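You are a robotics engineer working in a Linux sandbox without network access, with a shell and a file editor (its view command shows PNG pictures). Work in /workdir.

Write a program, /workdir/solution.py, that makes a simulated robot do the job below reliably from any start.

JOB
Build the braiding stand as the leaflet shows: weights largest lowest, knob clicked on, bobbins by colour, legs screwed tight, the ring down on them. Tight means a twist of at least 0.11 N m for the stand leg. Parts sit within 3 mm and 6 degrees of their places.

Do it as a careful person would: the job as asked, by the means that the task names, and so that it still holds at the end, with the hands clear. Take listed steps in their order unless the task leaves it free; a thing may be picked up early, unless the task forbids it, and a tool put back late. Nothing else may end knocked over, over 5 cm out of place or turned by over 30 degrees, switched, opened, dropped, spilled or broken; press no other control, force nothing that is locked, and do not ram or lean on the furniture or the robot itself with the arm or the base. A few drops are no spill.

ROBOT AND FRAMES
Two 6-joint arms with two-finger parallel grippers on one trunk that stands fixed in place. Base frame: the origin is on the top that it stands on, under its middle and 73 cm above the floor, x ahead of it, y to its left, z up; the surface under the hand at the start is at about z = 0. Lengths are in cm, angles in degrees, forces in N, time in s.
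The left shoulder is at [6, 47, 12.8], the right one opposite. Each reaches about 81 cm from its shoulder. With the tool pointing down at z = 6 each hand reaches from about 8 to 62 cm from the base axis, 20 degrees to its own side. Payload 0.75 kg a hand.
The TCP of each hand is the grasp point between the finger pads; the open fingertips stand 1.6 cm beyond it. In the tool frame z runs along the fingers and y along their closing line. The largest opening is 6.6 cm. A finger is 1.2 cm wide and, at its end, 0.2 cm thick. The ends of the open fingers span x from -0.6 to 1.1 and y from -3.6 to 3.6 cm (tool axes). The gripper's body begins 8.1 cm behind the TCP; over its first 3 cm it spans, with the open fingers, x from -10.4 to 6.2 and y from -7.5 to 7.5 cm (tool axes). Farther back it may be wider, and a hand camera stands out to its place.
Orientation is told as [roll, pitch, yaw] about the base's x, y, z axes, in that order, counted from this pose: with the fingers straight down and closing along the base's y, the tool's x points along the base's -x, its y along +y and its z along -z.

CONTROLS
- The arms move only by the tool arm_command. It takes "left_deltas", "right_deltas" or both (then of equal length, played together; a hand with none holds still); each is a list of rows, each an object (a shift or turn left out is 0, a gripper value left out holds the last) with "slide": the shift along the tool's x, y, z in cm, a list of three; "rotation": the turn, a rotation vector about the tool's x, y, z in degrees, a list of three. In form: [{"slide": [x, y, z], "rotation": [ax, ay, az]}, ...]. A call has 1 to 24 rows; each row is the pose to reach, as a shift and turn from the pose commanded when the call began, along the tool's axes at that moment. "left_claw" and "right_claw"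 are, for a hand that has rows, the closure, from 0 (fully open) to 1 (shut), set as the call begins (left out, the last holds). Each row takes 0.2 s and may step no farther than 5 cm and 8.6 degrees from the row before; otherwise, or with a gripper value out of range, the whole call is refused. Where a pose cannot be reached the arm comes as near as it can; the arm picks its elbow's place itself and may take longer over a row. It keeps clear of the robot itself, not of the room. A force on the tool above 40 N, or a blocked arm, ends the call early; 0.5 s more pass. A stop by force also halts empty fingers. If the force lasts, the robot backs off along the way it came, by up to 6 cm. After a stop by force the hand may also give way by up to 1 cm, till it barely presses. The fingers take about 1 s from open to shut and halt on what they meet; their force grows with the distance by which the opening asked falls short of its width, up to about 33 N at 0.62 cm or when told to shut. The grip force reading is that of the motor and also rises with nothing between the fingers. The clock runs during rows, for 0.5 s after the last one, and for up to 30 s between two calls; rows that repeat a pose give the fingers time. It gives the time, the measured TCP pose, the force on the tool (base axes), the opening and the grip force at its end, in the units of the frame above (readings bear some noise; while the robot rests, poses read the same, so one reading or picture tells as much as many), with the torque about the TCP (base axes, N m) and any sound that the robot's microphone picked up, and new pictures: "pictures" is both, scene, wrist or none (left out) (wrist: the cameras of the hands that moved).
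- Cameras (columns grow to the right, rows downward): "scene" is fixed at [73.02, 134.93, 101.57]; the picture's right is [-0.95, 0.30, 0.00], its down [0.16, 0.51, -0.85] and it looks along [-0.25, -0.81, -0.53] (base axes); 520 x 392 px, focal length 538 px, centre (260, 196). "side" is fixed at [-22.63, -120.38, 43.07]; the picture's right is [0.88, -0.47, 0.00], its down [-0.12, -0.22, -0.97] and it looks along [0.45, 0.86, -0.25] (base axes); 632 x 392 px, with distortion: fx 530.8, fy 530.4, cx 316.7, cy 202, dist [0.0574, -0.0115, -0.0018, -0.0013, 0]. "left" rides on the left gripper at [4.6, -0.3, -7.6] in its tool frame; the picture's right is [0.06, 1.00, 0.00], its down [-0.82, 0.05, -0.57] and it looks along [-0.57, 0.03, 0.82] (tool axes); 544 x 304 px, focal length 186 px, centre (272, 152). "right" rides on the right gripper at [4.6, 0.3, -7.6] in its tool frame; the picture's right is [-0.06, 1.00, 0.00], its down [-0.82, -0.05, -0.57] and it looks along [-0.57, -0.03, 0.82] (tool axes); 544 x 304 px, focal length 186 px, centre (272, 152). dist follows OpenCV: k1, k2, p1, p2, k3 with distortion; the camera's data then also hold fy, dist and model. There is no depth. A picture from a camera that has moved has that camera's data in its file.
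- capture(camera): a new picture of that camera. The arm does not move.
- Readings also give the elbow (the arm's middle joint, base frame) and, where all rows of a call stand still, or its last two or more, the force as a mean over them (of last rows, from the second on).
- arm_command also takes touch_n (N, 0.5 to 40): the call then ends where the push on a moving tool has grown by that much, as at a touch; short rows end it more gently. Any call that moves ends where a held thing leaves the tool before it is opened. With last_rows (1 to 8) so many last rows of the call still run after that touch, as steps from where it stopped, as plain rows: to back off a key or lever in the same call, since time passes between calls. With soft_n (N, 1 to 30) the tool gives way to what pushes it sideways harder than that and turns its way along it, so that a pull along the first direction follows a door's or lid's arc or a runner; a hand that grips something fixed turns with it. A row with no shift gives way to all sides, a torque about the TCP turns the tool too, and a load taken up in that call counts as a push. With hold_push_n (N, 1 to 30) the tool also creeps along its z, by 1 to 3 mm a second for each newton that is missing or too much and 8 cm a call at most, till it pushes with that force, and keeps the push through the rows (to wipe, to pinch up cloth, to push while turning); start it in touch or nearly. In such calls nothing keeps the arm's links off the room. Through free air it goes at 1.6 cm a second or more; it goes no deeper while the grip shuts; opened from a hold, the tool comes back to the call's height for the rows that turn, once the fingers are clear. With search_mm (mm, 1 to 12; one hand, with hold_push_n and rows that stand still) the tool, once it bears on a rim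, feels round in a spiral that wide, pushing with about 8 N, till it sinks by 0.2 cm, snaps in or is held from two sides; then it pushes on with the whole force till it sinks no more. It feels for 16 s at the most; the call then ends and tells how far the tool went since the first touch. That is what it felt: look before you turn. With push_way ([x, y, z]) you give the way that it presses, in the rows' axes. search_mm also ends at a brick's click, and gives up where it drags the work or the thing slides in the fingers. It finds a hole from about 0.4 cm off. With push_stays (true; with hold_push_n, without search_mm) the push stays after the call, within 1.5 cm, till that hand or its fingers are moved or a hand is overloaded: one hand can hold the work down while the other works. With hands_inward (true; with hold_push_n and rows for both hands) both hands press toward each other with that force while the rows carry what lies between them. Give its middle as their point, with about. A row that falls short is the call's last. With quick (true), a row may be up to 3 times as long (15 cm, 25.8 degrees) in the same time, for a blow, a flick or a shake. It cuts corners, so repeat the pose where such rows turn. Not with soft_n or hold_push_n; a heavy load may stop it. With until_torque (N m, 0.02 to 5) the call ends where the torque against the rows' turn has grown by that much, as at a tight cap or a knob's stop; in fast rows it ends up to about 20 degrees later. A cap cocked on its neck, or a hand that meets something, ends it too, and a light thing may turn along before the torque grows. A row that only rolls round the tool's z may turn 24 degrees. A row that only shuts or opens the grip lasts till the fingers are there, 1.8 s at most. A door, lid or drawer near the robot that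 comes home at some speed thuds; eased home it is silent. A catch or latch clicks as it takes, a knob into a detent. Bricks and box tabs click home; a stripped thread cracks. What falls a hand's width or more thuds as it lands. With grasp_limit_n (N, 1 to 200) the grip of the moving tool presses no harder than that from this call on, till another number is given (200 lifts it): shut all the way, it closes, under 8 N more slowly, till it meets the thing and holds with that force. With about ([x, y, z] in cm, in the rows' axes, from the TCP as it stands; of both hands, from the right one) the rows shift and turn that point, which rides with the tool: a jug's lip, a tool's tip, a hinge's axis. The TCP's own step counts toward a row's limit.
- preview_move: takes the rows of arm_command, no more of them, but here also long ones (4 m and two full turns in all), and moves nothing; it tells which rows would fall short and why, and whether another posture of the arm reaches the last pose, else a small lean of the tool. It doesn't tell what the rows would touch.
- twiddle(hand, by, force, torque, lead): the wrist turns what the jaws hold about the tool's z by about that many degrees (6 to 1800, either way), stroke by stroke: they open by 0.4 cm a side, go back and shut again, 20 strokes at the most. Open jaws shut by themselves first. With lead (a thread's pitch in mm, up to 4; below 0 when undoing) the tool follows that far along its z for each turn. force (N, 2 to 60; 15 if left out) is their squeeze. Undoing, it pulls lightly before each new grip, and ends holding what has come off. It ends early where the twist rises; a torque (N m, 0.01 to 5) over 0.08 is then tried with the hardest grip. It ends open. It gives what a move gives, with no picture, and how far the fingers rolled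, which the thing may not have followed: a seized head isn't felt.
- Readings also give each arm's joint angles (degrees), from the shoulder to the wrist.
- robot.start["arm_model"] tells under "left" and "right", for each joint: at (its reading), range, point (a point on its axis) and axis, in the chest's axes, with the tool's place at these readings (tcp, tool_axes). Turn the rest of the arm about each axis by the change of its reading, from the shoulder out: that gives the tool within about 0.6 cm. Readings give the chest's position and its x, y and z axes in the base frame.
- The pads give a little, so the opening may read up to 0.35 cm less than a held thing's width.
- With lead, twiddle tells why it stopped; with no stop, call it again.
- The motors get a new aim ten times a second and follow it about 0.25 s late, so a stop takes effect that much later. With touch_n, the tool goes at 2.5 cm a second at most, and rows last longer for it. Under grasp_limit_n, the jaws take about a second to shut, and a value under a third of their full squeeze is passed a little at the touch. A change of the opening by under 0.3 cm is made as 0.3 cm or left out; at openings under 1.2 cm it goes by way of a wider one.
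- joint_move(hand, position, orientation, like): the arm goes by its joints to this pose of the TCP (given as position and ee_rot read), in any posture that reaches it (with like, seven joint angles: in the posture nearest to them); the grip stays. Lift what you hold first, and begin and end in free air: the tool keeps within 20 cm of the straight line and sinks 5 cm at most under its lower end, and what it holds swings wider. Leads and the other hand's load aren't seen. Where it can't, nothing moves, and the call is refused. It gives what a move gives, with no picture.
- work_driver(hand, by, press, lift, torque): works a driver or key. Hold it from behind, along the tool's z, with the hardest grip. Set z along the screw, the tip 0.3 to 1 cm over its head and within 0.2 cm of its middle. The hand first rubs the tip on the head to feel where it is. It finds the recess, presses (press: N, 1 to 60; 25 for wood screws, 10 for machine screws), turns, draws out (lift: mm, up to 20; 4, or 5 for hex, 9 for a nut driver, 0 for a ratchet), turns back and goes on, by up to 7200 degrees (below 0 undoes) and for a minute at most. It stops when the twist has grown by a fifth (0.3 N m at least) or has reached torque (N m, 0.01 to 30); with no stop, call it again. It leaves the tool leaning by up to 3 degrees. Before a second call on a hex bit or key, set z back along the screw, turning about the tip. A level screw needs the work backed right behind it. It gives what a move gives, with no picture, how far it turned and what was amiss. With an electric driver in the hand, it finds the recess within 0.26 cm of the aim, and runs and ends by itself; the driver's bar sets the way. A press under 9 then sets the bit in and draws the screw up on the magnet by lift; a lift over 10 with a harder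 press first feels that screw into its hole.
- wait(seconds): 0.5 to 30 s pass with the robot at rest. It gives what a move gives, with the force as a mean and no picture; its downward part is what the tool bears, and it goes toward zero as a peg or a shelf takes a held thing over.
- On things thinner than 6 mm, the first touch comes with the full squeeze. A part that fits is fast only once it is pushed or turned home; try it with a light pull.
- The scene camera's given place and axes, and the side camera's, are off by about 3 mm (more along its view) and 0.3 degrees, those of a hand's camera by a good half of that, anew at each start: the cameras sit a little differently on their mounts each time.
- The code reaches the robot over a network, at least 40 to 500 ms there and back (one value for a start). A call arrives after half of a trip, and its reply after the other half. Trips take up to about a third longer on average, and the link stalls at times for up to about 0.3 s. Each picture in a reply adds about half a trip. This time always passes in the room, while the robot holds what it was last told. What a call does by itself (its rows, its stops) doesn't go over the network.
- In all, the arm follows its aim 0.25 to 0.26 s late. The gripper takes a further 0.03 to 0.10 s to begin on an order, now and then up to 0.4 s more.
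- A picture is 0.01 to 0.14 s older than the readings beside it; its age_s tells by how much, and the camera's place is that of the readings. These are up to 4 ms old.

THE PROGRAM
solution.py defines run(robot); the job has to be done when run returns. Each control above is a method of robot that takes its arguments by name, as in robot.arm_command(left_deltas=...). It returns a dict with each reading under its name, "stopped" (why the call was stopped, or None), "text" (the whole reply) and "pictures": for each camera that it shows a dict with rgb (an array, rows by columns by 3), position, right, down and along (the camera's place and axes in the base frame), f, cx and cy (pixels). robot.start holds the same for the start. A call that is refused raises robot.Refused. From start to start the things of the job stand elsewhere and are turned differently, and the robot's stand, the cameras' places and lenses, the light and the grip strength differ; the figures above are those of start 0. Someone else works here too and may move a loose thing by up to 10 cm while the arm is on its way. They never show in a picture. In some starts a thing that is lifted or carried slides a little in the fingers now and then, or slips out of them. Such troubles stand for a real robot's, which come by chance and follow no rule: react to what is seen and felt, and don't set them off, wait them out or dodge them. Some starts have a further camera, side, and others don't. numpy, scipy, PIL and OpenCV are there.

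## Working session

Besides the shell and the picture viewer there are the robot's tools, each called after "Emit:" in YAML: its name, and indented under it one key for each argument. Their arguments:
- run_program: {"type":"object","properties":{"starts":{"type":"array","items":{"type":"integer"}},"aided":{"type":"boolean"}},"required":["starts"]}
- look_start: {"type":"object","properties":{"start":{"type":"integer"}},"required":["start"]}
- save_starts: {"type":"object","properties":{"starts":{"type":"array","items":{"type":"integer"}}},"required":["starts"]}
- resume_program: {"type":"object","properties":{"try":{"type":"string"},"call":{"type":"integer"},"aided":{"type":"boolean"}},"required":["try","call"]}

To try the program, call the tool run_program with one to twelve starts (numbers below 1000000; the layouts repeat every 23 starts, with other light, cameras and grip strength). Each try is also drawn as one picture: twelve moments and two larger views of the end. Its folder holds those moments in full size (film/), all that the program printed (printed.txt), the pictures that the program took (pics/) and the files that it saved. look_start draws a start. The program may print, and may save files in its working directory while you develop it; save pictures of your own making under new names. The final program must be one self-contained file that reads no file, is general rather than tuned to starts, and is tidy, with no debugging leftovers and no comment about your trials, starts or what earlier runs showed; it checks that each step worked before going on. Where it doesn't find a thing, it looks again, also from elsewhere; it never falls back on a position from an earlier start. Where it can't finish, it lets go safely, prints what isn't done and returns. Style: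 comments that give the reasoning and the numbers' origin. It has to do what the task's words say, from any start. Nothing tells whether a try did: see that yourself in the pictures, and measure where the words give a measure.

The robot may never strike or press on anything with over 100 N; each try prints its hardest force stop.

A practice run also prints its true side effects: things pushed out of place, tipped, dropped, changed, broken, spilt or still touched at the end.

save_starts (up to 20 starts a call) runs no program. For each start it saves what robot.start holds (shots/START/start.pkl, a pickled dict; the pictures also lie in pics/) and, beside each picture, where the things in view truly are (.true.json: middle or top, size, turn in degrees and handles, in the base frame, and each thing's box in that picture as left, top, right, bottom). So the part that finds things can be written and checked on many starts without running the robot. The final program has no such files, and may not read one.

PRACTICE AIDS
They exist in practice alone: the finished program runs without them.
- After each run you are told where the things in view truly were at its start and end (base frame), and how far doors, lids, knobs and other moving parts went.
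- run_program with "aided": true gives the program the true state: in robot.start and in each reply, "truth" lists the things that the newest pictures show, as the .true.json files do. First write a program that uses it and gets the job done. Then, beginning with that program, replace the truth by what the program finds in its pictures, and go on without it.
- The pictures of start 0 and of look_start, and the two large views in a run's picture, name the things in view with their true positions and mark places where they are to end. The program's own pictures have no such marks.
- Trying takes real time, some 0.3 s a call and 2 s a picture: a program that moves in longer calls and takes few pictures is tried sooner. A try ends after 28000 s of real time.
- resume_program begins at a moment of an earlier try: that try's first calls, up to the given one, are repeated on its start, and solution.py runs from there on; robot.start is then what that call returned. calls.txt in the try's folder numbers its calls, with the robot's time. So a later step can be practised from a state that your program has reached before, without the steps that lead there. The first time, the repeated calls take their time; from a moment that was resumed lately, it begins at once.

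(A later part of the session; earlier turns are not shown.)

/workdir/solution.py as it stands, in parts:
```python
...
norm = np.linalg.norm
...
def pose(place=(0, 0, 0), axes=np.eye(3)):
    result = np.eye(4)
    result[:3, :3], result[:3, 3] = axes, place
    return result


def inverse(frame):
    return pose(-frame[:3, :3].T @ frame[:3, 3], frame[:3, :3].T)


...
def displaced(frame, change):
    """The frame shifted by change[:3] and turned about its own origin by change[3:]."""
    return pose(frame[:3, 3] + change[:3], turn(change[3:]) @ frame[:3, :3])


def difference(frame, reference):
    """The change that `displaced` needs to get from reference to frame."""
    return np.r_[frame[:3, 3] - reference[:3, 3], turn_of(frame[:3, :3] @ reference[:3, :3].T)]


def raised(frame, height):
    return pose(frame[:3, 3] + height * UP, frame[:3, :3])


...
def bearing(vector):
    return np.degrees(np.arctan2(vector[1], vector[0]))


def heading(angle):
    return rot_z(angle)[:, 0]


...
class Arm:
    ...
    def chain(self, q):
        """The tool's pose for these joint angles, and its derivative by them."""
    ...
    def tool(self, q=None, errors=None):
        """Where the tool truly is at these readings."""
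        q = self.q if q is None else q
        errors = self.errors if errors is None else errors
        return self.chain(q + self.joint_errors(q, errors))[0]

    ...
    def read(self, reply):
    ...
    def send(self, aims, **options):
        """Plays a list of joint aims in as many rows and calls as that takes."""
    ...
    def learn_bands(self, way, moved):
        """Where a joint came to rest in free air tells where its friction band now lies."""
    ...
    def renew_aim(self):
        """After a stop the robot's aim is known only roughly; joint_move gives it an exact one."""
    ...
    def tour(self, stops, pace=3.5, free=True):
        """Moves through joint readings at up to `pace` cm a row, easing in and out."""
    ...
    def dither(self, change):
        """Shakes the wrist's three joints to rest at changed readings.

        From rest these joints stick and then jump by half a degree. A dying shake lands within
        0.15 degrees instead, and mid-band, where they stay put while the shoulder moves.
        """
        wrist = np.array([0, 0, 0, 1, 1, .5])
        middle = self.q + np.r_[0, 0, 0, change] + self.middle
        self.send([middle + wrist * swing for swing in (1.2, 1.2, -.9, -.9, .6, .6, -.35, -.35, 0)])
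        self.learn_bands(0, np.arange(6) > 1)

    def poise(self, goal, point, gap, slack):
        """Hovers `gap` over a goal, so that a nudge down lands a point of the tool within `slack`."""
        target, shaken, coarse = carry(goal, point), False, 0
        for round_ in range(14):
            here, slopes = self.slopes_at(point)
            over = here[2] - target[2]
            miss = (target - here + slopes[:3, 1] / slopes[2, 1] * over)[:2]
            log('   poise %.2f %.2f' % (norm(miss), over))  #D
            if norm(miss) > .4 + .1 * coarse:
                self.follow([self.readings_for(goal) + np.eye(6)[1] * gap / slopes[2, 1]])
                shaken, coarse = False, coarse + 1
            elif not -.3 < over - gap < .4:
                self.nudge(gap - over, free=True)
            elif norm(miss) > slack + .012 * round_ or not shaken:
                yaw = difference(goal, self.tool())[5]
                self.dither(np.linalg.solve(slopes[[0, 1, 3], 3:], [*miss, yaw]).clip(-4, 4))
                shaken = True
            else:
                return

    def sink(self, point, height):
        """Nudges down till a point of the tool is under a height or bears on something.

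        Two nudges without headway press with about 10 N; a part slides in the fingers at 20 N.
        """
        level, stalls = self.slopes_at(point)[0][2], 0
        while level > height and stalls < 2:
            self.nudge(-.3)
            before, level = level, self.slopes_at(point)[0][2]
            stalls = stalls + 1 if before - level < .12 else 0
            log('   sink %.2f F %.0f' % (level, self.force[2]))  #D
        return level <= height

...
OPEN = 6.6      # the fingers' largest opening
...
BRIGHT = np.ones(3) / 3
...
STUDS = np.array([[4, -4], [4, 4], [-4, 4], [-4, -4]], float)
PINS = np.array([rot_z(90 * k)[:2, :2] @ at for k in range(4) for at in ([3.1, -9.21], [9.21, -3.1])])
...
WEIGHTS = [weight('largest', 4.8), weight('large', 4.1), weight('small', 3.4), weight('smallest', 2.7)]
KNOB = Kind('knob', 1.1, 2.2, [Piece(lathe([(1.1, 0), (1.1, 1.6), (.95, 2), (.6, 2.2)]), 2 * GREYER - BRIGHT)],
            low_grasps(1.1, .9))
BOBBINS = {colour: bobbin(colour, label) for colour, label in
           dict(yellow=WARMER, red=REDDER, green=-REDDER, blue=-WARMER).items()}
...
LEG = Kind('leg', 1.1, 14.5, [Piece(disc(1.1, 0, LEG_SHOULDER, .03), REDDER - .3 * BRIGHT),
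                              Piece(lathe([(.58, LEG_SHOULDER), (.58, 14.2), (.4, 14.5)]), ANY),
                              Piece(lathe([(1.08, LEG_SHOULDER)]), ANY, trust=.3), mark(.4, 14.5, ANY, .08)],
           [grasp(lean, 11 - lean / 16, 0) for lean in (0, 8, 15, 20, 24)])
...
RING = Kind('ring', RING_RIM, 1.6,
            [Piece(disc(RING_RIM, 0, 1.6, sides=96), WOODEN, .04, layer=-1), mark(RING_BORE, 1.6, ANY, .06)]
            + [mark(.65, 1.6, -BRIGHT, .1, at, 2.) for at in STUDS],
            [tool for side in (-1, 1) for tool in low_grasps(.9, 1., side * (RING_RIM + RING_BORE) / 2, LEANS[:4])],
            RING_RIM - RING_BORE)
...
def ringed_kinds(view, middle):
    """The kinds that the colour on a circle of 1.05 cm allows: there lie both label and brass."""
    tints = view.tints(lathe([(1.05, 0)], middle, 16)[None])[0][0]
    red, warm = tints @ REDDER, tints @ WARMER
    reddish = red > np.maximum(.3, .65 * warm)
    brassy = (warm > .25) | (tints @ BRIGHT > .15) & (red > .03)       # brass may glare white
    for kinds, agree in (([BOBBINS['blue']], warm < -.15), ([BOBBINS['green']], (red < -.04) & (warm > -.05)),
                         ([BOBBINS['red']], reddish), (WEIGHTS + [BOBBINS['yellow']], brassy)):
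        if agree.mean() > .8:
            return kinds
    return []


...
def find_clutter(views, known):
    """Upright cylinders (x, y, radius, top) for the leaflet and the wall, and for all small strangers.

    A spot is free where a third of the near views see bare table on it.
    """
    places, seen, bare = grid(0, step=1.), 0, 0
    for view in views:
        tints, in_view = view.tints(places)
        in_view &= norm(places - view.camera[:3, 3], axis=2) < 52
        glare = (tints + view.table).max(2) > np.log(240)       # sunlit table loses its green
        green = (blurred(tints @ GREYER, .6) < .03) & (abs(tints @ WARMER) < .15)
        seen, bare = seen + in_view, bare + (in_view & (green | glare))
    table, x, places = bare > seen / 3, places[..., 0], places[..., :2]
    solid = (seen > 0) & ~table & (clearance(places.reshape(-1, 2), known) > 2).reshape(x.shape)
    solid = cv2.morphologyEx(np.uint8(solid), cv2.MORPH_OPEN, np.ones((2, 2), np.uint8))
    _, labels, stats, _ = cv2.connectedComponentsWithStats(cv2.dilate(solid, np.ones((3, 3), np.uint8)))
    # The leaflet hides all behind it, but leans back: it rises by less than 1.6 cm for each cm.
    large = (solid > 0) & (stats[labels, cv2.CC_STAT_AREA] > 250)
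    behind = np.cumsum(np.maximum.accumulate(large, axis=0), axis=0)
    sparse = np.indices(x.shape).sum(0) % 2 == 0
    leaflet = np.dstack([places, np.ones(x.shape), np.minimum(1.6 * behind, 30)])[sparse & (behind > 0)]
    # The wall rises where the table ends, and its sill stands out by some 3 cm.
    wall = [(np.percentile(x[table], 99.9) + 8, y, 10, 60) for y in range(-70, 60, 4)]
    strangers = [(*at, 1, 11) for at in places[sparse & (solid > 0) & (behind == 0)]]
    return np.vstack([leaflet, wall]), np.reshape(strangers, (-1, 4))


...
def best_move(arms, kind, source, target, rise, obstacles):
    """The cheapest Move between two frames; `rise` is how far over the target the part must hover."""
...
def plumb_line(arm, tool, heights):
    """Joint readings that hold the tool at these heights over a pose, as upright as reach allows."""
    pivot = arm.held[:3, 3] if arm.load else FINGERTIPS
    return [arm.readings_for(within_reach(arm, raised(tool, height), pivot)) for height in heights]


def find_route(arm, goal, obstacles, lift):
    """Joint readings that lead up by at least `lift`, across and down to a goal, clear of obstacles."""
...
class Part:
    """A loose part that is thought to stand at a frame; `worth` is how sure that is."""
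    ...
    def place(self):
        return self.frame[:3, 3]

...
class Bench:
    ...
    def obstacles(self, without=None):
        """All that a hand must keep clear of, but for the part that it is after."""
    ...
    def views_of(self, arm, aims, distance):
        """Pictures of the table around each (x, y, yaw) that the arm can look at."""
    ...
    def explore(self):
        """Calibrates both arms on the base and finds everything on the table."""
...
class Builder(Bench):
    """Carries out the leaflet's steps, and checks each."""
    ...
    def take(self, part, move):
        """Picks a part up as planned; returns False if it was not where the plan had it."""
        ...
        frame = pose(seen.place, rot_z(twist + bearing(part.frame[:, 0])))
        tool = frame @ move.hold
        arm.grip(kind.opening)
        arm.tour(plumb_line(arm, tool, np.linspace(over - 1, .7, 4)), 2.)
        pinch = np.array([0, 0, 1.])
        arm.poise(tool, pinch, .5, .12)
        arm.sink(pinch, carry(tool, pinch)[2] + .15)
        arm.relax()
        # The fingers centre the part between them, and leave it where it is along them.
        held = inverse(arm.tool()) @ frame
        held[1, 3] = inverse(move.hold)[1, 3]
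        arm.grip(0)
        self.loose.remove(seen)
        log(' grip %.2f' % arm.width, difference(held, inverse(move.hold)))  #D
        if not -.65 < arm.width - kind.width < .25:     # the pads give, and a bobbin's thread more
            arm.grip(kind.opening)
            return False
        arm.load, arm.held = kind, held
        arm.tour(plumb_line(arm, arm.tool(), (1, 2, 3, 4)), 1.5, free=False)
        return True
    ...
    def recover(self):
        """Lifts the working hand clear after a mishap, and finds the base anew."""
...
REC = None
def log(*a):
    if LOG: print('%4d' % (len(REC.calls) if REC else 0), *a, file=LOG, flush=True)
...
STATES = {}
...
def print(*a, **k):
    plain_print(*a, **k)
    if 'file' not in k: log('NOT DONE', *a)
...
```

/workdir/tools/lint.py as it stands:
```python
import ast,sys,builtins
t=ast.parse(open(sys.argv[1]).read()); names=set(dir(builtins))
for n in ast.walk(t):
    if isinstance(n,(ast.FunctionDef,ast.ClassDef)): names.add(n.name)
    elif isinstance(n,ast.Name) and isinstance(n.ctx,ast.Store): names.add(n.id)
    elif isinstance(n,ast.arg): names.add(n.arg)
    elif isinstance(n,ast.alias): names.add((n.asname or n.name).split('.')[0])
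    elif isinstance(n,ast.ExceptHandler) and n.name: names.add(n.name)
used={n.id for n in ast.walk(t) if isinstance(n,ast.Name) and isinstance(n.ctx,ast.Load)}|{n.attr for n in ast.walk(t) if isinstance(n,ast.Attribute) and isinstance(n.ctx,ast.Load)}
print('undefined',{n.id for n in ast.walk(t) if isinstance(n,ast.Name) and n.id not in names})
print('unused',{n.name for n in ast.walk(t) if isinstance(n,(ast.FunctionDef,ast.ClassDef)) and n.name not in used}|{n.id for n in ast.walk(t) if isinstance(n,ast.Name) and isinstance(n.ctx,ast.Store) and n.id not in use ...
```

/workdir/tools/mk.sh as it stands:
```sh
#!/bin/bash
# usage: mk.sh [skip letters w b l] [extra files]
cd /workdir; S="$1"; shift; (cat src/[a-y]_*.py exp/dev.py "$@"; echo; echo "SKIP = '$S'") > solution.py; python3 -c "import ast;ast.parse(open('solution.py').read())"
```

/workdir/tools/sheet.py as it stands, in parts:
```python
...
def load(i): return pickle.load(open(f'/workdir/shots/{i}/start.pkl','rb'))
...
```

View /workdir/view/a.png

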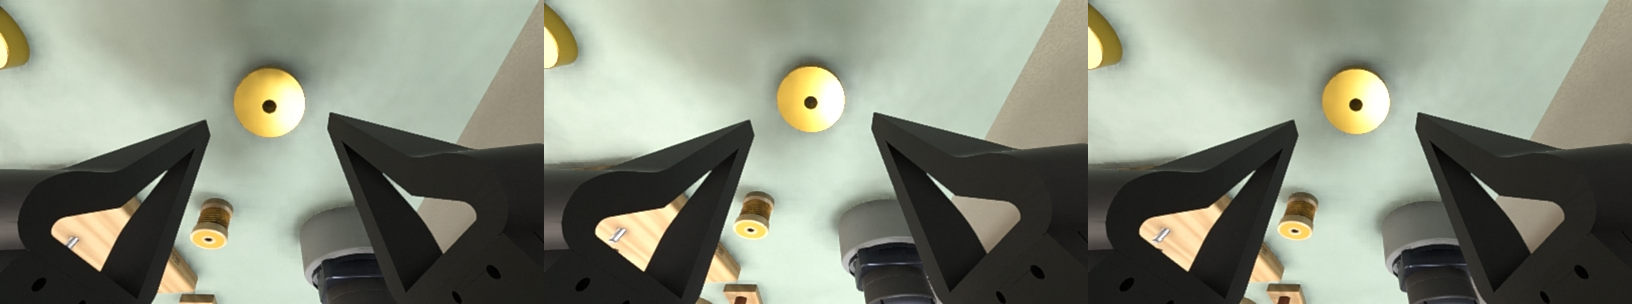

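```bash
cd /workdir
cat > tools/ed.py <<'E'
def path(k): 
    import glob; return glob.glob('/workdir/src/%s_*.py'%k)[0]
def sub(k,a,b):
    p=path(k); s=open(p).read(); assert s.count(a)==1,(p,a,s.count(a)); open(p,'w').write(s.replace(a,b))
def between(k,a,b,new):
    p=path(k); s=open(p).read(); assert s.count(a)==1,(p,a,s.count(a)); i=s.index(a); j=s.index(b,i+1) if b else len(s); open(p,'w').write(s[:i]+new+s[j:])
E
python3 - <<'E'
exec(open('/workdir/tools/ed.py').read())
sub('f',"its sill stands out by some 3 cm.","its sill stands out by 5 cm.")
sub('f',"99.9) + 8, y, 10, 60)","99.9) + 4.5, y, 10, 60)")
sub('f',"    brassy = (warm > .25) | (tints @ BRIGHT > .15) & (red > .03)       # brass may glare white\n",
 "    glare = tints @ BRIGHT > min(.15, np.log(240) - view.table @ BRIGHT)\n    brassy = (warm > .25) | glare & (red > .02)\n")
sub('b',"before - level < .12 else","before - level < .07 else")
sub('b','''        middle = self.q + np.r_[0, 0, 0, change] + self.middle
''','''        waist, middle = self.q[0], self.q + np.r_[0, 0, 0, change] + self.middle
''')
sub('b','''        self.learn_bands(0, np.arange(6) > 1)
''','''        # The waist should have stayed; if it crept along, its aim lay beyond its band.
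        crept = np.sign(self.q[0] - waist) * (abs(self.q[0] - waist) > .08)
        self.middle_doubt[0] += (self.q[0] - waist) ** 2
        self.learn_bands(crept * np.eye(6)[0], np.array([abs(crept), 0, 1, 1, 1, 1]))
''')
sub('b',"            if norm(miss) > .4 + .1 * coarse:","            if max(norm(miss), norm(difference(goal, self.tool())[3:5]) / 8) > .4 + .1 * coarse:")
sub('i','''        # The fingers centre the part between them, and leave it where it is along them.
        held = inverse(arm.tool()) @ frame
        held[1, 3] = inverse(move.hold)[1, 3]
''','''        # The fingers centre the part and square it with their faces; along these it stays as it is.
        offset = difference(inverse(arm.tool()) @ frame, inverse(move.hold))
        held = displaced(inverse(move.hold), offset * [1, 0, 1, 0, 1, kind is RING])
''')
E
cat > exp/drops.py <<'E'

# ---- development: deliberate drops, to get pictures of fallen parts (aided)
def drop_test(self):
    rng = np.random.default_rng(int(abs(self.left.q[0] * 100 + self.right.q[0] * 1000)))
    self.explore(); REC.marks = []
    B = list(BOBBINS.values()); rng.shuffle(B)
    W = list(WEIGHTS); rng.shuffle(W)
    for kind in W[:3] + [KNOB] + B[:3] + [KNOB, LEG, LEG, RING]:
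        try:
            parts = [p for p in self.loose if p.kind is kind and p.worth > .7 and not getattr(p, 'fallen', 0)]
            if not parts: continue
            part = max(parts, key=lambda p: p.worth)
            seat, top = ((0, 0, 2.2), 8.2) if kind in WEIGHTS + [KNOB] else ((*STUDS[rng.integers(4)], 2.2), 3.6) if kind is LEG else ((0, 0, 15.2), 16.7) if kind is RING else ((*PINS[rng.integers(8)], 2.2), 4.4)
            move = best_move(self.arms, kind, part.frame, self.base @ pose(seat), top + .8 - seat[2], self.obstacles(part))
            if move.arm is None or not self.take(part, move): continue
            arm = move.arm; src = part.place.copy()
            frac = 0 if rng.random() < .3 else rng.uniform(.3, .85)
            goal = raised(move.target, top + 2 - seat[2]) @ move.hold
            stops = [arm.q] + find_route(arm, goal, self.obstacles(), 0)
            fine = np.vstack([np.linspace(a, b, 30) for a, b in zip(stops, stops[1:])])
            xy = np.array([arm.chain(q)[0][:2, 3] for q in fine]); s = np.r_[0, np.cumsum(norm(np.diff(xy, axis=0), axis=1))]
            at = lambda d: fine[min(len(fine) - 1, np.searchsorted(s, d))]
            if frac:
                arm.tour([at(s[-1] * frac * t) for t in (.1, .3, .5, .7, 1)])
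            where = arm.tool()[:3, 3]
            arm.load = None
            aims = [at(s[-1] * frac + 2.5 * k) + arm.middle for k in (1, 2, 3, 3)] if frac else [q + arm.middle for q in plumb_line(arm, arm.tool(), (.5, 1, 1.5, 1.5))]
            with suppress(Failure): arm.send(aims, **{arm.side + '_claw': max(0, 1 - (kind.width + .7) / OPEN)})
            arm.renew_aim(); arm.tour(plumb_line(arm, arm.tool(), (2, 4, 6)), 1.5, free=False)
            self.ceiling = 11
            first = len(REC.calls); yaw = bearing(where - arm.shoulder)
            self.views_of(arm, [(*(where + along * heading(yaw))[:2], yaw + twist) for along, twist in ((-7, 0), (0, 60), (0, -60), (7, 0))], 30)
            T = {}
            for c in REC.calls[first:]:
                for t in c[2].get('truth') or []: T[t['name'], tuple(t['centre'])] = t
            key = {'we': 'counterweight', 'bo': 'bobbin', 'kn': 'knob', 'le': 'leg', 'ri': 'ring'}[kind.name.split()[-1][:2]]
            new = [t for t in T.values() if key in t['name'] and all(norm(p.place[:2] - t['centre'][:2]) > 1.2 for p in self.loose if p.worth > .7 and p.kind.name.split()[-1] == kind.name.split()[-1])]
            mid = len(REC.calls); c = None
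            if new:
                c = np.array(min(new, key=lambda t: norm(where[:2] - t['centre'][:2]))['centre'], float)
                a = min(self.arms, key=lambda a: norm(c - a.shoulder)); y = bearing(c - a.shoulder)
                self.views_of(a, [(*c[:2], y + tw) for tw in (0, 60)], 20 + c[2] if kind not in (LEG, RING) else 30)
            REC.marks.append(dict(kind=kind.name, where=where, first=first, mid=mid, last=len(REC.calls), centre=c, state=self.calibration.state.copy(), loose=[(p.kind.name, p.frame, p.worth) for p in self.loose], rack=list(self.rack), room=self.room, strangers=self.strangers))
            log('DROP', kind.name, '%.2f' % frac, where, c)
            if c is not None:
                p = Part(kind, pose(c - [0, 0, kind.height / 2]), 1); p.fallen = not (kind is KNOB and abs(c[2] - 1.1) < .03 and norm(c[:2] - src[:2]) < .5); self.loose.append(p)
            self.ceiling = None
        except Failure as f:
            log('FAILURE', f); self.recover()
    STATES['marks'] = REC.marks
Builder.build = drop_test
E
tools/mk.sh '' exp/drops.py; python3 tools/lint.py solution.py; grep -o '"things.\{0,420\}' shots/3/pics/000_scene.true.json | head -2; python3 -c "
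import json;print(json.load(open('/workdir/shots/3/pics/000_scene.true.json'))['things'][5])"
```

```text
undefined set()
unused {'__getattr__', 'fallen', '_'}
"things": [{"name": "braiding stand base", "centre": [30.7, -0.1, 4.1], "size": [23.0, 23.0, 8.2], "yaw": -92.0, "tilt": 0, "foot_top_z": [0.0, 8.2], "box": [213, 142, 306, 209]}, {"name": "largest counterweight", "centre": [53.1, -26.5, 0.6], "size": [4.8, 4.8, 1.2], "yaw": 79.0, "tilt": 0, "foot_top_z": [0.0, 1.2], "box": [331, 248, 352, 267]}, {"name": "large counterweight", "centre": [40.8, -18.6, 0.6], "size": [4.1, 4.
{'name': 'braiding bobbin', 'centre': [28.6, -24.5, 1.8], 'size': [3.4, 3.4, 3.6], 'yaw': 42.0, 'tilt': 0, 'foot_top_z': [0.0, 3.6], 'box': [233, 225, 247, 245]}
```

```bash
cd /workdir && ls && wc -l src/*.py && cat exp/drops.py && cat tools/mk.sh && cat exp/dev.py
```

```text
exp
pics
runs
shots
solution.py
src
start0
tools
view
  104 src/a_head.py
  276 src/b_arm.py
  235 src/c_vision.py
  104 src/d_base.py
   81 src/e_parts.py
  194 src/f_find.py
  139 src/g_plan.py
  209 src/h_bench.py
  407 src/i_build.py
 1749 total

# ---- development: deliberate drops, to get pictures of fallen parts (aided)
def drop_test(self):
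    rng = np.random.default_rng(int(abs(self.left.q[0] * 100 + self.right.q[0] * 1000)))
    self.explore(); REC.marks = []
    B = list(BOBBINS.values()); rng.shuffle(B)
    W = list(WEIGHTS); rng.shuffle(W)
    for kind in W[:3] + [KNOB] + B[:3] + [KNOB, LEG, LEG, RING]:
        try:
            parts = [p for p in self.loose if p.kind is kind and p.worth > .7 and not getattr(p, 'fallen', 0)]
            if not parts: continue
            part = max(parts, key=lambda p: p.worth)
            seat, top = ((0, 0, 2.2), 8.2) if kind in WEIGHTS + [KNOB] else ((*STUDS[rng.integers(4)], 2.2), 3.6) if kind is LEG else ((0, 0, 15.2), 16.7) if kind is RING else ((*PINS[rng.integers(8)], 2.2), 4.4)
            move = best_move(self.arms, kind, part.frame, self.base @ pose(seat), top + .8 - seat[2], self.obstacles(part))
            if move.arm is None or not self.take(part, move): continue
            arm = move.arm; src = part.place.copy()
            frac = 0 if rng.random() < .3 else rng.uniform(.3, .85)
            goal = raised(move.target, top + 2 - seat[2]) @ move.hold
            stops = [arm.q] + find_route(arm, goal, self.obstacles(), 0)
            fine = np.vstack([np.linspace(a, b, 30) for a, b in zip(stops, stops[1:])])
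            xy = np.array([arm.chain(q)[0][:2, 3] for q in fine]); s = np.r_[0, np.cumsum(norm(np.diff(xy, axis=0), axis=1))]
            at = lambda d: fine[min(len(fine) - 1, np.searchsorted(s, d))]
            if frac:
                arm.tour([at(s[-1] * frac * t) for t in (.1, .3, .5, .7, 1)])
            where = arm.tool()[:3, 3]
            arm.load = None
            aims = [at(s[-1] * frac + 2.5 * k) + arm.middle for k in (1, 2, 3, 3)] if frac else [q + arm.middle for q in plumb_line(arm, arm.tool(), (.5, 1, 1.5, 1.5))]
            with suppress(Failure): arm.send(aims, **{arm.side + '_claw': max(0, 1 - (kind.width + .7) / OPEN)})
            arm.renew_aim(); arm.tour(plumb_line(arm, arm.tool(), (2, 4, 6)), 1.5, free=False)
            self.ceiling = 11
            first = len(REC.calls); yaw = bearing(where - arm.shoulder)
            self.views_of(arm, [(*(where + along * heading(yaw))[:2], yaw + twist) for along, twist in ((-7, 0), (0, 60), (0, -60), (7, 0))], 30)
            T = {}
            for c in REC.calls[first:]:
                for t in c[2].get('truth') or []: T[t['name'], tuple(t['centre'])] = t
            key = {'we': 'counterweight', 'bo': 'bobbin', 'kn': 'knob', 'le': 'leg', 'ri': 'ring'}[kind.name.split()[-1][:2]]
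            new = [t for t in T.values() if key in t['name'] and all(norm(p.place[:2] - t['centre'][:2]) > 1.2 for p in self.loose if p.worth > .7 and p.kind.name.split()[-1] == kind.name.split()[-1])]
            mid = len(REC.calls); c = None
            if new:
                c = np.array(min(new, key=lambda t: norm(where[:2] - t['centre'][:2]))['centre'], float)
                a = min(self.arms, key=lambda a: norm(c - a.shoulder)); y = bearing(c - a.shoulder)
                self.views_of(a, [(*c[:2], y + tw) for tw in (0, 60)], 20 + c[2] if kind not in (LEG, RING) else 30)
            REC.marks.append(dict(kind=kind.name, where=where, first=first, mid=mid, last=len(REC.calls), centre=c, state=self.calibration.state.copy(), loose=[(p.kind.name, p.frame, p.worth) for p in self.loose], rack=list(self.rack), room=self.room, strangers=self.strangers))
            log('DROP', kind.name, '%.2f' % frac, where, c)
            if c is not None:
                p = Part(kind, pose(c - [0, 0, kind.height / 2]), 1); p.fallen = not (kind is KNOB and abs(c[2] - 1.1) < .03 and norm(c[:2] - src[:2]) < .5); self.loose.append(p)
            self.ceiling = None
        except Failure as f:
            log('FAILURE', f); self.recover()
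    STATES['marks'] = REC.marks
Builder.build = drop_test
#!/bin/bash
# usage: mk.sh [skip letters w b l] [extra files]
cd /workdir; S="$1"; shift; (cat src/[a-y]_*.py exp/dev.py "$@"; echo; echo "SKIP = '$S'") > solution.py; python3 -c "import ast;ast.parse(open('solution.py').read())"

# ================================================================ development only
import pickle, time, traceback
np.set_printoptions(precision=2, suppress=True, linewidth=200)
LOG = open('log.txt', 'w') if 'NOLOG' not in globals() else None
REC = None
def log(*a):
    if LOG: print('%4d' % (len(REC.calls) if REC else 0), *a, file=LOG, flush=True)
class Recorder:
    def __init__(s, robot):
        s.robot, s.start, s.Refused, s.calls = robot, robot.start, robot.Refused, []
    def __getattr__(s, name):
        f = getattr(s.robot, name)
        def call(**kw):
            r = f(**kw); slim = dict(r)
            if r.get('pictures'):
                slim['pictures'] = {k: {**p, 'rgb': cv2.imencode('.png', p['rgb'], [cv2.IMWRITE_PNG_COMPRESSION, 1])[1]} for k, p in r['pictures'].items()}
            s.calls.append((name, kw, slim))
            if r.get('stopped') or r.get('heard'): log('** stopped:', r.get('stopped'), 'heard:', r.get('heard'))
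            return r
        return call
    def dump(s, **more):
        pickle.dump(dict(start=s.start, calls=s.calls, **more), open('rec.pkl', 'wb'))
STATES = {}
def shot(view, tag, *models, s=2):
    if not LOG: return
    o = cv2.resize(view.rgb, None, fx=s, fy=s, interpolation=cv2.INTER_CUBIC)
    for frame, pieces in models:
        for p in pieces:
            c = carry(frame, in_front(frame, p.corners))
            if len(c) < 3: continue
            h = cv2.convexHull(view.pixels(c).astype(np.float32))
            cv2.polylines(o, [(((h + .5) * s - .5).clip(-3e4, 3e4) * 16).astype(np.int32)], True, (0, 0, 255), 1, cv2.LINE_AA, 4)
    cv2.imwrite('s%04d_%s.jpg' % (len(REC.calls), tag), o[..., ::-1], [cv2.IMWRITE_JPEG_QUALITY, 90])
    import copy
    STATES[len(REC.calls)] = dict(state=BUILDER.calibration.state.copy(), spread=BUILDER.calibration.spread.copy(), held=view.arm.held, load=view.arm.load and view.arm.load.name, seated=[(k.name, p) for k, p in BUILDER.seated])
def show_world(b):
    if not LOG: return
    o = np.full((800, 560, 3), 255, np.uint8); f = lambda p: (int(60 + p[0] * 6), int(370 - p[1] * 6))
    for x, y, r, t in sorted(b.obstacles().tolist(), key=lambda c: c[3]):
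        if r < 100: cv2.circle(o, f((x, y)), max(1, int(r * 6)), (int(max(0, 230 - t * 8)),) * 3, -1)
    for p in b.loose:
        if p.worth > .5: cv2.putText(o, '%s%.0f' % (p.kind.name[:3], p.worth * 100), f(p.place), 0, .4, (0, 0, 255))
    cv2.imwrite('s%04d_world.jpg' % len(REC.calls), o)
    log('world', [(p.kind.name, p.place.round(1).tolist(), round(float(p.worth), 2)) for p in b.loose if p.worth > .55])
plain_run, plain_init, plain_print = run, Builder.__init__, print
def noted_init(s, robot):
    global BUILDER
    BUILDER = s; plain_init(s, robot)
Builder.__init__ = noted_init
def print(*a, **k):
    plain_print(*a, **k)
    if 'file' not in k: log('NOT DONE', *a)
def run(robot):
    global REC
    REC = Recorder(robot); t0 = time.time()
    try:
        plain_run(REC); log('DONE')
    except Exception:
        log(traceback.format_exc()); plain_print(traceback.format_exc()[-400:])
    finally:
        log('real %.0f cpu %.0f' % (time.time() - t0, time.process_time())); REC.dump(states=STATES)
```

```bash
cd /workdir && cat src/a_head.py src/b_arm.py
```

```text
"""Builds the braiding stand with two soft, friction-bound arms.

Lengths are in cm and angles in degrees. A "pose" is a 4 x 4 matrix.
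"""
from contextlib import suppress
from functools import cached_property

import cv2
import numpy as np
from scipy.spatial.distance import cdist
from scipy.spatial.transform import Rotation

# ---------------------------------------------------------------- geometry

UP = np.array([0., 0., 1.])
TOOL_DOWN = np.diag([-1., 1., -1.])     # the tool's axes at roll = pitch = yaw = 0
norm = np.linalg.norm


def turn(vector):
    """Rotation matrix of a rotation vector."""
    return cv2.Rodrigues(np.radians(np.asarray(vector, float)))[0]


def turn_of(matrix):
    """Rotation vector of a rotation matrix."""
    return Rotation.from_matrix(matrix).as_rotvec(degrees=True)


def rot_y(angle):
    c, s = np.cos(np.radians(angle)), np.sin(np.radians(angle))
    return np.array([[c, 0, s], [0, 1, 0], [-s, 0, c]])


def rot_z(angle):
    c, s = np.cos(np.radians(angle)), np.sin(np.radians(angle))
    return np.array([[c, -s, 0], [s, c, 0], [0, 0, 1]])


def pose(place=(0, 0, 0), axes=np.eye(3)):
    result = np.eye(4)
    result[:3, :3], result[:3, 3] = axes, place
    return result


def inverse(frame):
    return pose(-frame[:3, :3].T @ frame[:3, 3], frame[:3, :3].T)


def carry(frame, points):
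    """Points given in a frame, expressed in that frame's parent."""
    return np.asarray(points, float) @ frame[:3, :3].T + frame[:3, 3]


def displaced(frame, change):
    """The frame shifted by change[:3] and turned about its own origin by change[3:]."""
    return pose(frame[:3, 3] + change[:3], turn(change[3:]) @ frame[:3, :3])


def difference(frame, reference):
    """The change that `displaced` needs to get from reference to frame."""
    return np.r_[frame[:3, 3] - reference[:3, 3], turn_of(frame[:3, :3] @ reference[:3, :3].T)]


def raised(frame, height):
    return pose(frame[:3, 3] + height * UP, frame[:3, :3])


def tool_axes(yaw, lean=0.):
    """Fingers down, closing line level, the tips leaning toward `yaw` by `lean`."""
    return rot_z(yaw) @ rot_y(-lean) @ TOOL_DOWN


def bearing(vector):
    return np.degrees(np.arctan2(vector[1], vector[0]))


def heading(angle):
    return rot_z(angle)[:, 0]


def wrap(angle, period=360.):
    return (angle + period / 2) % period - period / 2


def lathe(profile, at=(0, 0, 0), sides=40):
    """Corners of an upright solid of revolution with the given (radius, height) profile."""
    angles = np.arange(sides) * 2 * np.pi / sides
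    return np.vstack([np.c_[r * np.cos(angles), r * np.sin(angles), np.full(sides, z)]
                      for r, z in profile]) + at


def box(xs, ys, zs):
    return np.array([[x, y, z] for x in xs for y in ys for z in zs], float)


class Failure(Exception):
    """A step did not work, and may be tried again; the message says which."""


class GivenUp(Exception):
    """A step did not work in all its tries."""


# ---------------------------------------------------------------- the arm

class Arm:
    """Kinematics and friction-aware motion of one arm.

    Joint vectors are (waist, shoulder, elbow, forearm roll, wrist pitch, tool roll) as the motors
    read them. The hand truly lies elsewhere; `errors` holds what Calibration has learnt of that.
    """

    LOW = np.array([-170, -100, 19, -100, 12, -168])    # inside the joint ranges, and clear of the
    HIGH = np.array([170, 67, 165, 100, 122, 168])      # stretched elbow and the straight wrist
    # Half the band in which an aim can move without its joint following, from slow ramps.
    FRICTION = np.array([.14, .75, .42, .17, .28, .08])

    def __init__(self, robot, side):
        self.robot, self.side = robot, side
        self.mirror = np.array([1, 1, 1, 1, 1, 1] if side == 'right' else [-1, 1, 1, -1, 1, -1])
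        model = robot.start['arm_model'][side]
        points = np.array(model['point'])
        self.shoulder = points[1] + robot.start['chest position']
        upper = points[3] - points[1]
        self.upper = norm(upper)
        self.forearm = norm(points[5] - points[3])
        self.hand = norm(model['tcp'] - points[5])
        # The elbow is offset, so the upper arm leans by this much at a shoulder reading of zero.
        outward = heading(model['at'][0] * self.mirror[0])
        self.crook = np.degrees(np.arctan2(upper @ outward, upper[2])) - model['at'][1]
        self.errors = np.zeros(15)
        self.heard = ''
        self.read(robot.start)
        self.mount = inverse(self.read_pose) @ camera_pose(robot.start['pictures'][side])
        self.aim = self.q.copy()
        self.aim_known = True
        self.middle = np.zeros(6)           # of each joint's friction band, as aim minus reading
        self.middle_doubt = np.full(6, .3)  # its variance
        self.load = self.held = None        # the kind of part in the fingers, and its pose in the tool

    def chain(self, q):
        """The tool's pose for these joint angles, and its derivative by them."""
        waist = rot_z(q[0])
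        forearm = waist @ rot_y(q[1] + q[2])
        rolled = forearm @ rot_z(q[3])
        axes = rolled @ rot_y(q[4]) @ rot_z(q[5])
        elbow = self.shoulder + self.upper * (waist @ rot_y(q[1] + self.crook))[:, 2]
        wrist = elbow + self.forearm * forearm[:, 2]
        tcp = wrist + self.hand * axes[:, 2]
        spin = np.array([UP, waist[:, 1], waist[:, 1], forearm[:, 2], rolled[:, 1], axes[:, 2]])
        lever = tcp - np.array([self.shoulder, self.shoulder, elbow, wrist, wrist, wrist])
        return pose(tcp, axes), np.vstack([np.radians(np.cross(spin, lever)).T, spin.T])

    def angles(self, tool):
        """Elbow-up joint angles for a pose; beyond reach, those of the stretched arm."""
        span = tool[:3, 3] - self.hand * tool[:3, 2] - self.shoulder
        a, b = self.upper, self.forearm
        bend = np.arccos(np.clip((span @ span - a * a - b * b) / (2 * a * b), -1, 1))
        lean = (np.arctan2(norm(span[:2]), span[2])
                - np.arctan2(b * np.sin(bend), a + b * np.cos(bend)))
        q = [bearing(span), np.degrees(lean) - self.crook, np.degrees(bend) + self.crook]
        rest = (rot_z(q[0]) @ rot_y(q[1] + q[2])).T @ tool[:3, :3]
        return np.array(q + [bearing(rest[:, 2]), np.degrees(np.arccos(np.clip(rest[2, 2], -1, 1))),
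                             bearing([-rest[2, 0], rest[2, 1]])])

    def joint_errors(self, q, errors):
        """True minus read joint angles: an offset each, and sag that grows with the lever."""
        lever = -self.chain(q)[1][2]
        return errors[:6] + lever * np.array([0, errors[6], errors[7], 0, errors[8], 0])

    def tool(self, q=None, errors=None):
        """Where the tool truly is at these readings."""
        q = self.q if q is None else q
        errors = self.errors if errors is None else errors
        return self.chain(q + self.joint_errors(q, errors))[0]

    def lens(self, errors=None):
        """The camera's true pose in the tool's frame."""
        return displaced(self.mount, (self.errors if errors is None else errors)[9:])

    def readings_for(self, tool):
        """The readings at which the tool truly has this pose."""
        q = self.angles(tool)
        return q - self.joint_errors(q, self.errors)

    def margin(self, tool):
        """Degrees left to the nearest joint limit at this pose; below zero it is out of reach."""
        q = self.readings_for(tool)
        return min((q - self.LOW).min(), (self.HIGH - q).min())

    def refined(self, q, read_pose):
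        """Joint readings (rounded to 0.1 degree) sharpened by a finer reading of the pose."""
        at, jacobian = self.chain(q)
        weight = 1 / np.array([.012, .012, .012, .04, .04, .04])
        rows = np.vstack([jacobian * weight[:, None], np.eye(6) / .04])
        wanted = np.r_[difference(read_pose, at) * weight, np.zeros(6)]
        return q + np.linalg.lstsq(rows, wanted, rcond=None)[0]

    def read(self, reply):
        side = self.side
        axes = Rotation.from_euler('xyz', reply[side + '_ee_rot'], degrees=True).as_matrix()
        self.read_pose = pose(reply[side + '_position'], axes @ TOOL_DOWN)
        joints = np.delete(reply[side + '_joint angles'], 2) * self.mirror
        self.q = self.refined(joints, self.read_pose)
        self.width = reply[side + '_grip_width']
        self.force = np.array(reply[side + '_contact_force'])
        self.heard += str(reply.get('heard') or '')
        self.reply = reply

    def send(self, aims, **options):
        """Plays a list of joint aims in as many rows and calls as that takes."""
        rows = []
        for before, aim in zip([self.aim] + aims, aims):
            # A row may step 5 cm and 8.6 degrees, or 24 degrees if it only rolls.
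            step = difference(self.chain(aim)[0], self.chain(before)[0])
            turning = abs(aim[5] - before[5]) / 20 if np.array_equal(aim[:5], before[:5]) else norm(step[3:]) / 8
            rows += list(np.linspace(before, aim, 2 + int(max(norm(step[:3]) / 4.5, turning)))[1:])
        while rows:
            # Rotation vectors are ambiguous at half a turn, so a call stays under that.
            count = max(1, sum(abs(row[5] - self.aim[5]) < 170 for row in rows[:24]))
            batch, rows = rows[:count], rows[count:]
            back = inverse(self.chain(self.aim)[0])
            steps = [back @ self.chain(q)[0] for q in batch]
            deltas = [{'slide': s[:3, 3].round(4).tolist(), 'rotation': turn_of(s[:3, :3]).round(4).tolist()}
                      for s in steps]
            self.read(self.robot.arm_command(**{self.side + '_deltas': deltas}, **options))
            self.aim = batch[-1].copy()
            if self.reply['stopped']:       # the robot then takes the measured pose as its aim
                self.aim, self.aim_known = self.q.copy(), False
                if 'until_torque' in options:
                    return
                raise Failure(f"the {self.side} arm was stopped: {self.reply['stopped']}")

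    def follow(self, path, free=True):
        """Moves through a list of joint readings; `free` says that nothing is in touch.

        Each aim leads its reading by the friction in the direction of travel, so all joints set
        off together and the tool keeps to the path. Joints that stay rest mid-band.
        """
        start, aims = self.q.copy(), []
        way = np.zeros(6)
        for before, q in zip([start] + path[:-1], path):
            way = np.where(abs(q - before) > .02, np.sign(q - before), way)
            aims.append(q + self.middle + way * self.FRICTION)
        self.send(aims)
        # The arm's weight shifts the bands as it moves, by about a degree in 50 cm.
        self.middle_doubt += (.02 * norm(self.chain(self.q)[0][:3, 3] - self.chain(start)[0][:3, 3])) ** 2
        if free:
            self.learn_bands(way, abs(self.q - start) > .2)

    def learn_bands(self, way, moved):
        """Where a joint came to rest in free air tells where its friction band now lies."""
        self.middle_doubt += .07 ** 2
        # The motors' aim scatters by about 0.07 cm at the tool, which is much for a stretched elbow.
        scatter = .07 * norm(np.linalg.pinv(self.chain(self.q)[1])[:, :3], axis=1)
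        gain = moved * self.middle_doubt / (self.middle_doubt + .12 ** 2 + scatter ** 2)
        self.middle += gain * (self.aim - self.q - way * self.FRICTION - self.middle)
        self.middle_doubt *= 1 - gain

    def relax(self):
        """Takes the push off whatever the tool touches."""
        self.send([self.q + self.middle] * 2)

    def renew_aim(self):
        """After a stop the robot's aim is known only roughly; joint_move gives it an exact one."""
        if not self.aim_known:
            self.aim = self.q + self.middle
            at = self.chain(self.aim)[0]
            angles = Rotation.from_matrix(at[:3, :3] @ TOOL_DOWN).as_euler('xyz', degrees=True)
            with suppress(self.robot.Refused):
                self.read(self.robot.joint_move(hand=self.side, position=at[:3, 3].tolist(),
                                                orientation=angles.tolist(),
                                                like=self.reply[self.side + '_joint angles']))
                self.aim_known = True

    def tour(self, stops, pace=3.5, free=True):
        """Moves through joint readings at up to `pace` cm a row, easing in and out."""
        fine = np.vstack([np.linspace(a, b, 6, endpoint=False) for a, b in zip([self.q] + stops, stops)]
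                         + stops[-1:])
        poses = [self.chain(q)[0] for q in fine]
        steps = np.array([difference(b, a) for a, b in zip(poses, poses[1:])])
        rows = np.maximum(norm(steps[:, :3], axis=1) / pace, norm(steps[:, 3:], axis=1) / 7.5)
        rows = np.r_[0, np.cumsum(rows + 1e-6)]
        count = int(rows[-1] * np.pi / 2) + 1       # the easing's peak speed is pi / 2 of its mean
        times = rows[-1] * (1 - np.cos(np.pi * np.arange(1, count + 1) / count)) / 2
        self.follow(list(np.array([np.interp(times, rows, joint) for joint in fine.T]).T), free)

    def straight(self, goal, pace=2., free=True):
        start = self.tool()
        change = difference(goal, start)
        self.tour([self.readings_for(displaced(start, change * t)) for t in (.25, .5, .75, 1)], pace, free)

    def slopes_at(self, point):
        """Where a point of the tool is, and how it and the tool's yaw change with each joint."""
        tool, jacobian = self.tool(), self.chain(self.q + self.joint_errors(self.q, self.errors))[1]
        swing = np.radians(np.cross(jacobian[3:].T, tool[:3, :3] @ point)).T
        return carry(tool, point), np.vstack([jacobian[:3] + swing, jacobian[5]])

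    def nudge(self, rise, free=False):
        """Raises or lowers the tool by the shoulder alone: the other joints stick, so it cannot stray."""
        change = rise / self.chain(self.q)[1][2, 1]
        way, start, aim = np.sign(change), self.q[1], self.aim.copy()
        edge = self.q[1] + self.middle[1] + way * self.FRICTION[1]
        aim[1] = way * max(way * edge, way * aim[1]) + change
        self.send(list(np.linspace(self.aim, aim, 3 + int(abs(aim[1] - self.aim[1]) / .4))[1:]))
        if free and abs(self.q[1] - start) > .2:
            self.learn_bands(way, np.eye(6)[1])

    def dither(self, change):
        """Shakes the wrist's three joints to rest at changed readings.

        From rest these joints stick and then jump by half a degree. A dying shake lands within
        0.15 degrees instead, and mid-band, where they stay put while the shoulder moves.
        """
        wrist = np.array([0, 0, 0, 1, 1, .5])
        waist, middle = self.q[0], self.q + np.r_[0, 0, 0, change] + self.middle
        self.send([middle + wrist * swing for swing in (1.2, 1.2, -.9, -.9, .6, .6, -.35, -.35, 0)])
        # The waist should have stayed; if it crept along, its aim lay beyond its band.
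        crept = np.sign(self.q[0] - waist) * (abs(self.q[0] - waist) > .08)
        self.middle_doubt[0] += (self.q[0] - waist) ** 2
        self.learn_bands(crept * np.eye(6)[0], np.array([abs(crept), 0, 1, 1, 1, 1]))

    def poise(self, goal, point, gap, slack):
        """Hovers `gap` over a goal, so that a nudge down lands a point of the tool within `slack`."""
        target, shaken, coarse = carry(goal, point), False, 0
        for round_ in range(14):
            here, slopes = self.slopes_at(point)
            over = here[2] - target[2]
            miss = (target - here + slopes[:3, 1] / slopes[2, 1] * over)[:2]
            log('   poise %.2f %.2f' % (norm(miss), over))  #D
            if max(norm(miss), norm(difference(goal, self.tool())[3:5]) / 8) > .4 + .1 * coarse:
                self.follow([self.readings_for(goal) + np.eye(6)[1] * gap / slopes[2, 1]])
                shaken, coarse = False, coarse + 1
            elif not -.3 < over - gap < .4:
                self.nudge(gap - over, free=True)
            elif norm(miss) > slack + .012 * round_ or not shaken:
                yaw = difference(goal, self.tool())[5]
                self.dither(np.linalg.solve(slopes[[0, 1, 3], 3:], [*miss, yaw]).clip(-4, 4))
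                shaken = True
            else:
                return

    def sink(self, point, height):
        """Nudges down till a point of the tool is under a height or bears on something.

        Two nudges without headway press with about 10 N; a part slides in the fingers at 20 N.
        """
        level, stalls = self.slopes_at(point)[0][2], 0
        while level > height and stalls < 2:
            self.nudge(-.3)
            before, level = level, self.slopes_at(point)[0][2]
            stalls = stalls + 1 if before - level < .07 else 0
            log('   sink %.2f F %.0f' % (level, self.force[2]))  #D
        return level <= height

    def press(self, force):
        """Presses harder, some 4 N a nudge, till a catch snaps or the force is reached."""
        with suppress(Failure):     # the robot's own stop at 40 N may end it too
            for _ in range(8):
                if 'snap' not in self.heard and self.force[2] < force:
                    self.nudge(-.3)
                    log('   press', self.tool()[2, 3], self.force, self.heard)  #D

    def grip(self, width):
        """Opens or shuts to a width; zero squeezes with the full force."""
        width = min(width, OPEN)
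        if abs(self.width - width) > .15 or width == 0:
            rows = 3 + int(abs(self.width - width) * .8)
            self.send([self.aim] * rows, **{self.side + '_claw': 1 - width / OPEN})

    def has_lost_load(self):
        return self.width < self.load.width - .9

    def look(self):
        picture = self.robot.capture(camera=self.side)['pictures'][self.side]
        self.q = self.refined(self.q, camera_pose(picture) @ inverse(self.mount))
        return View(picture, self)
```

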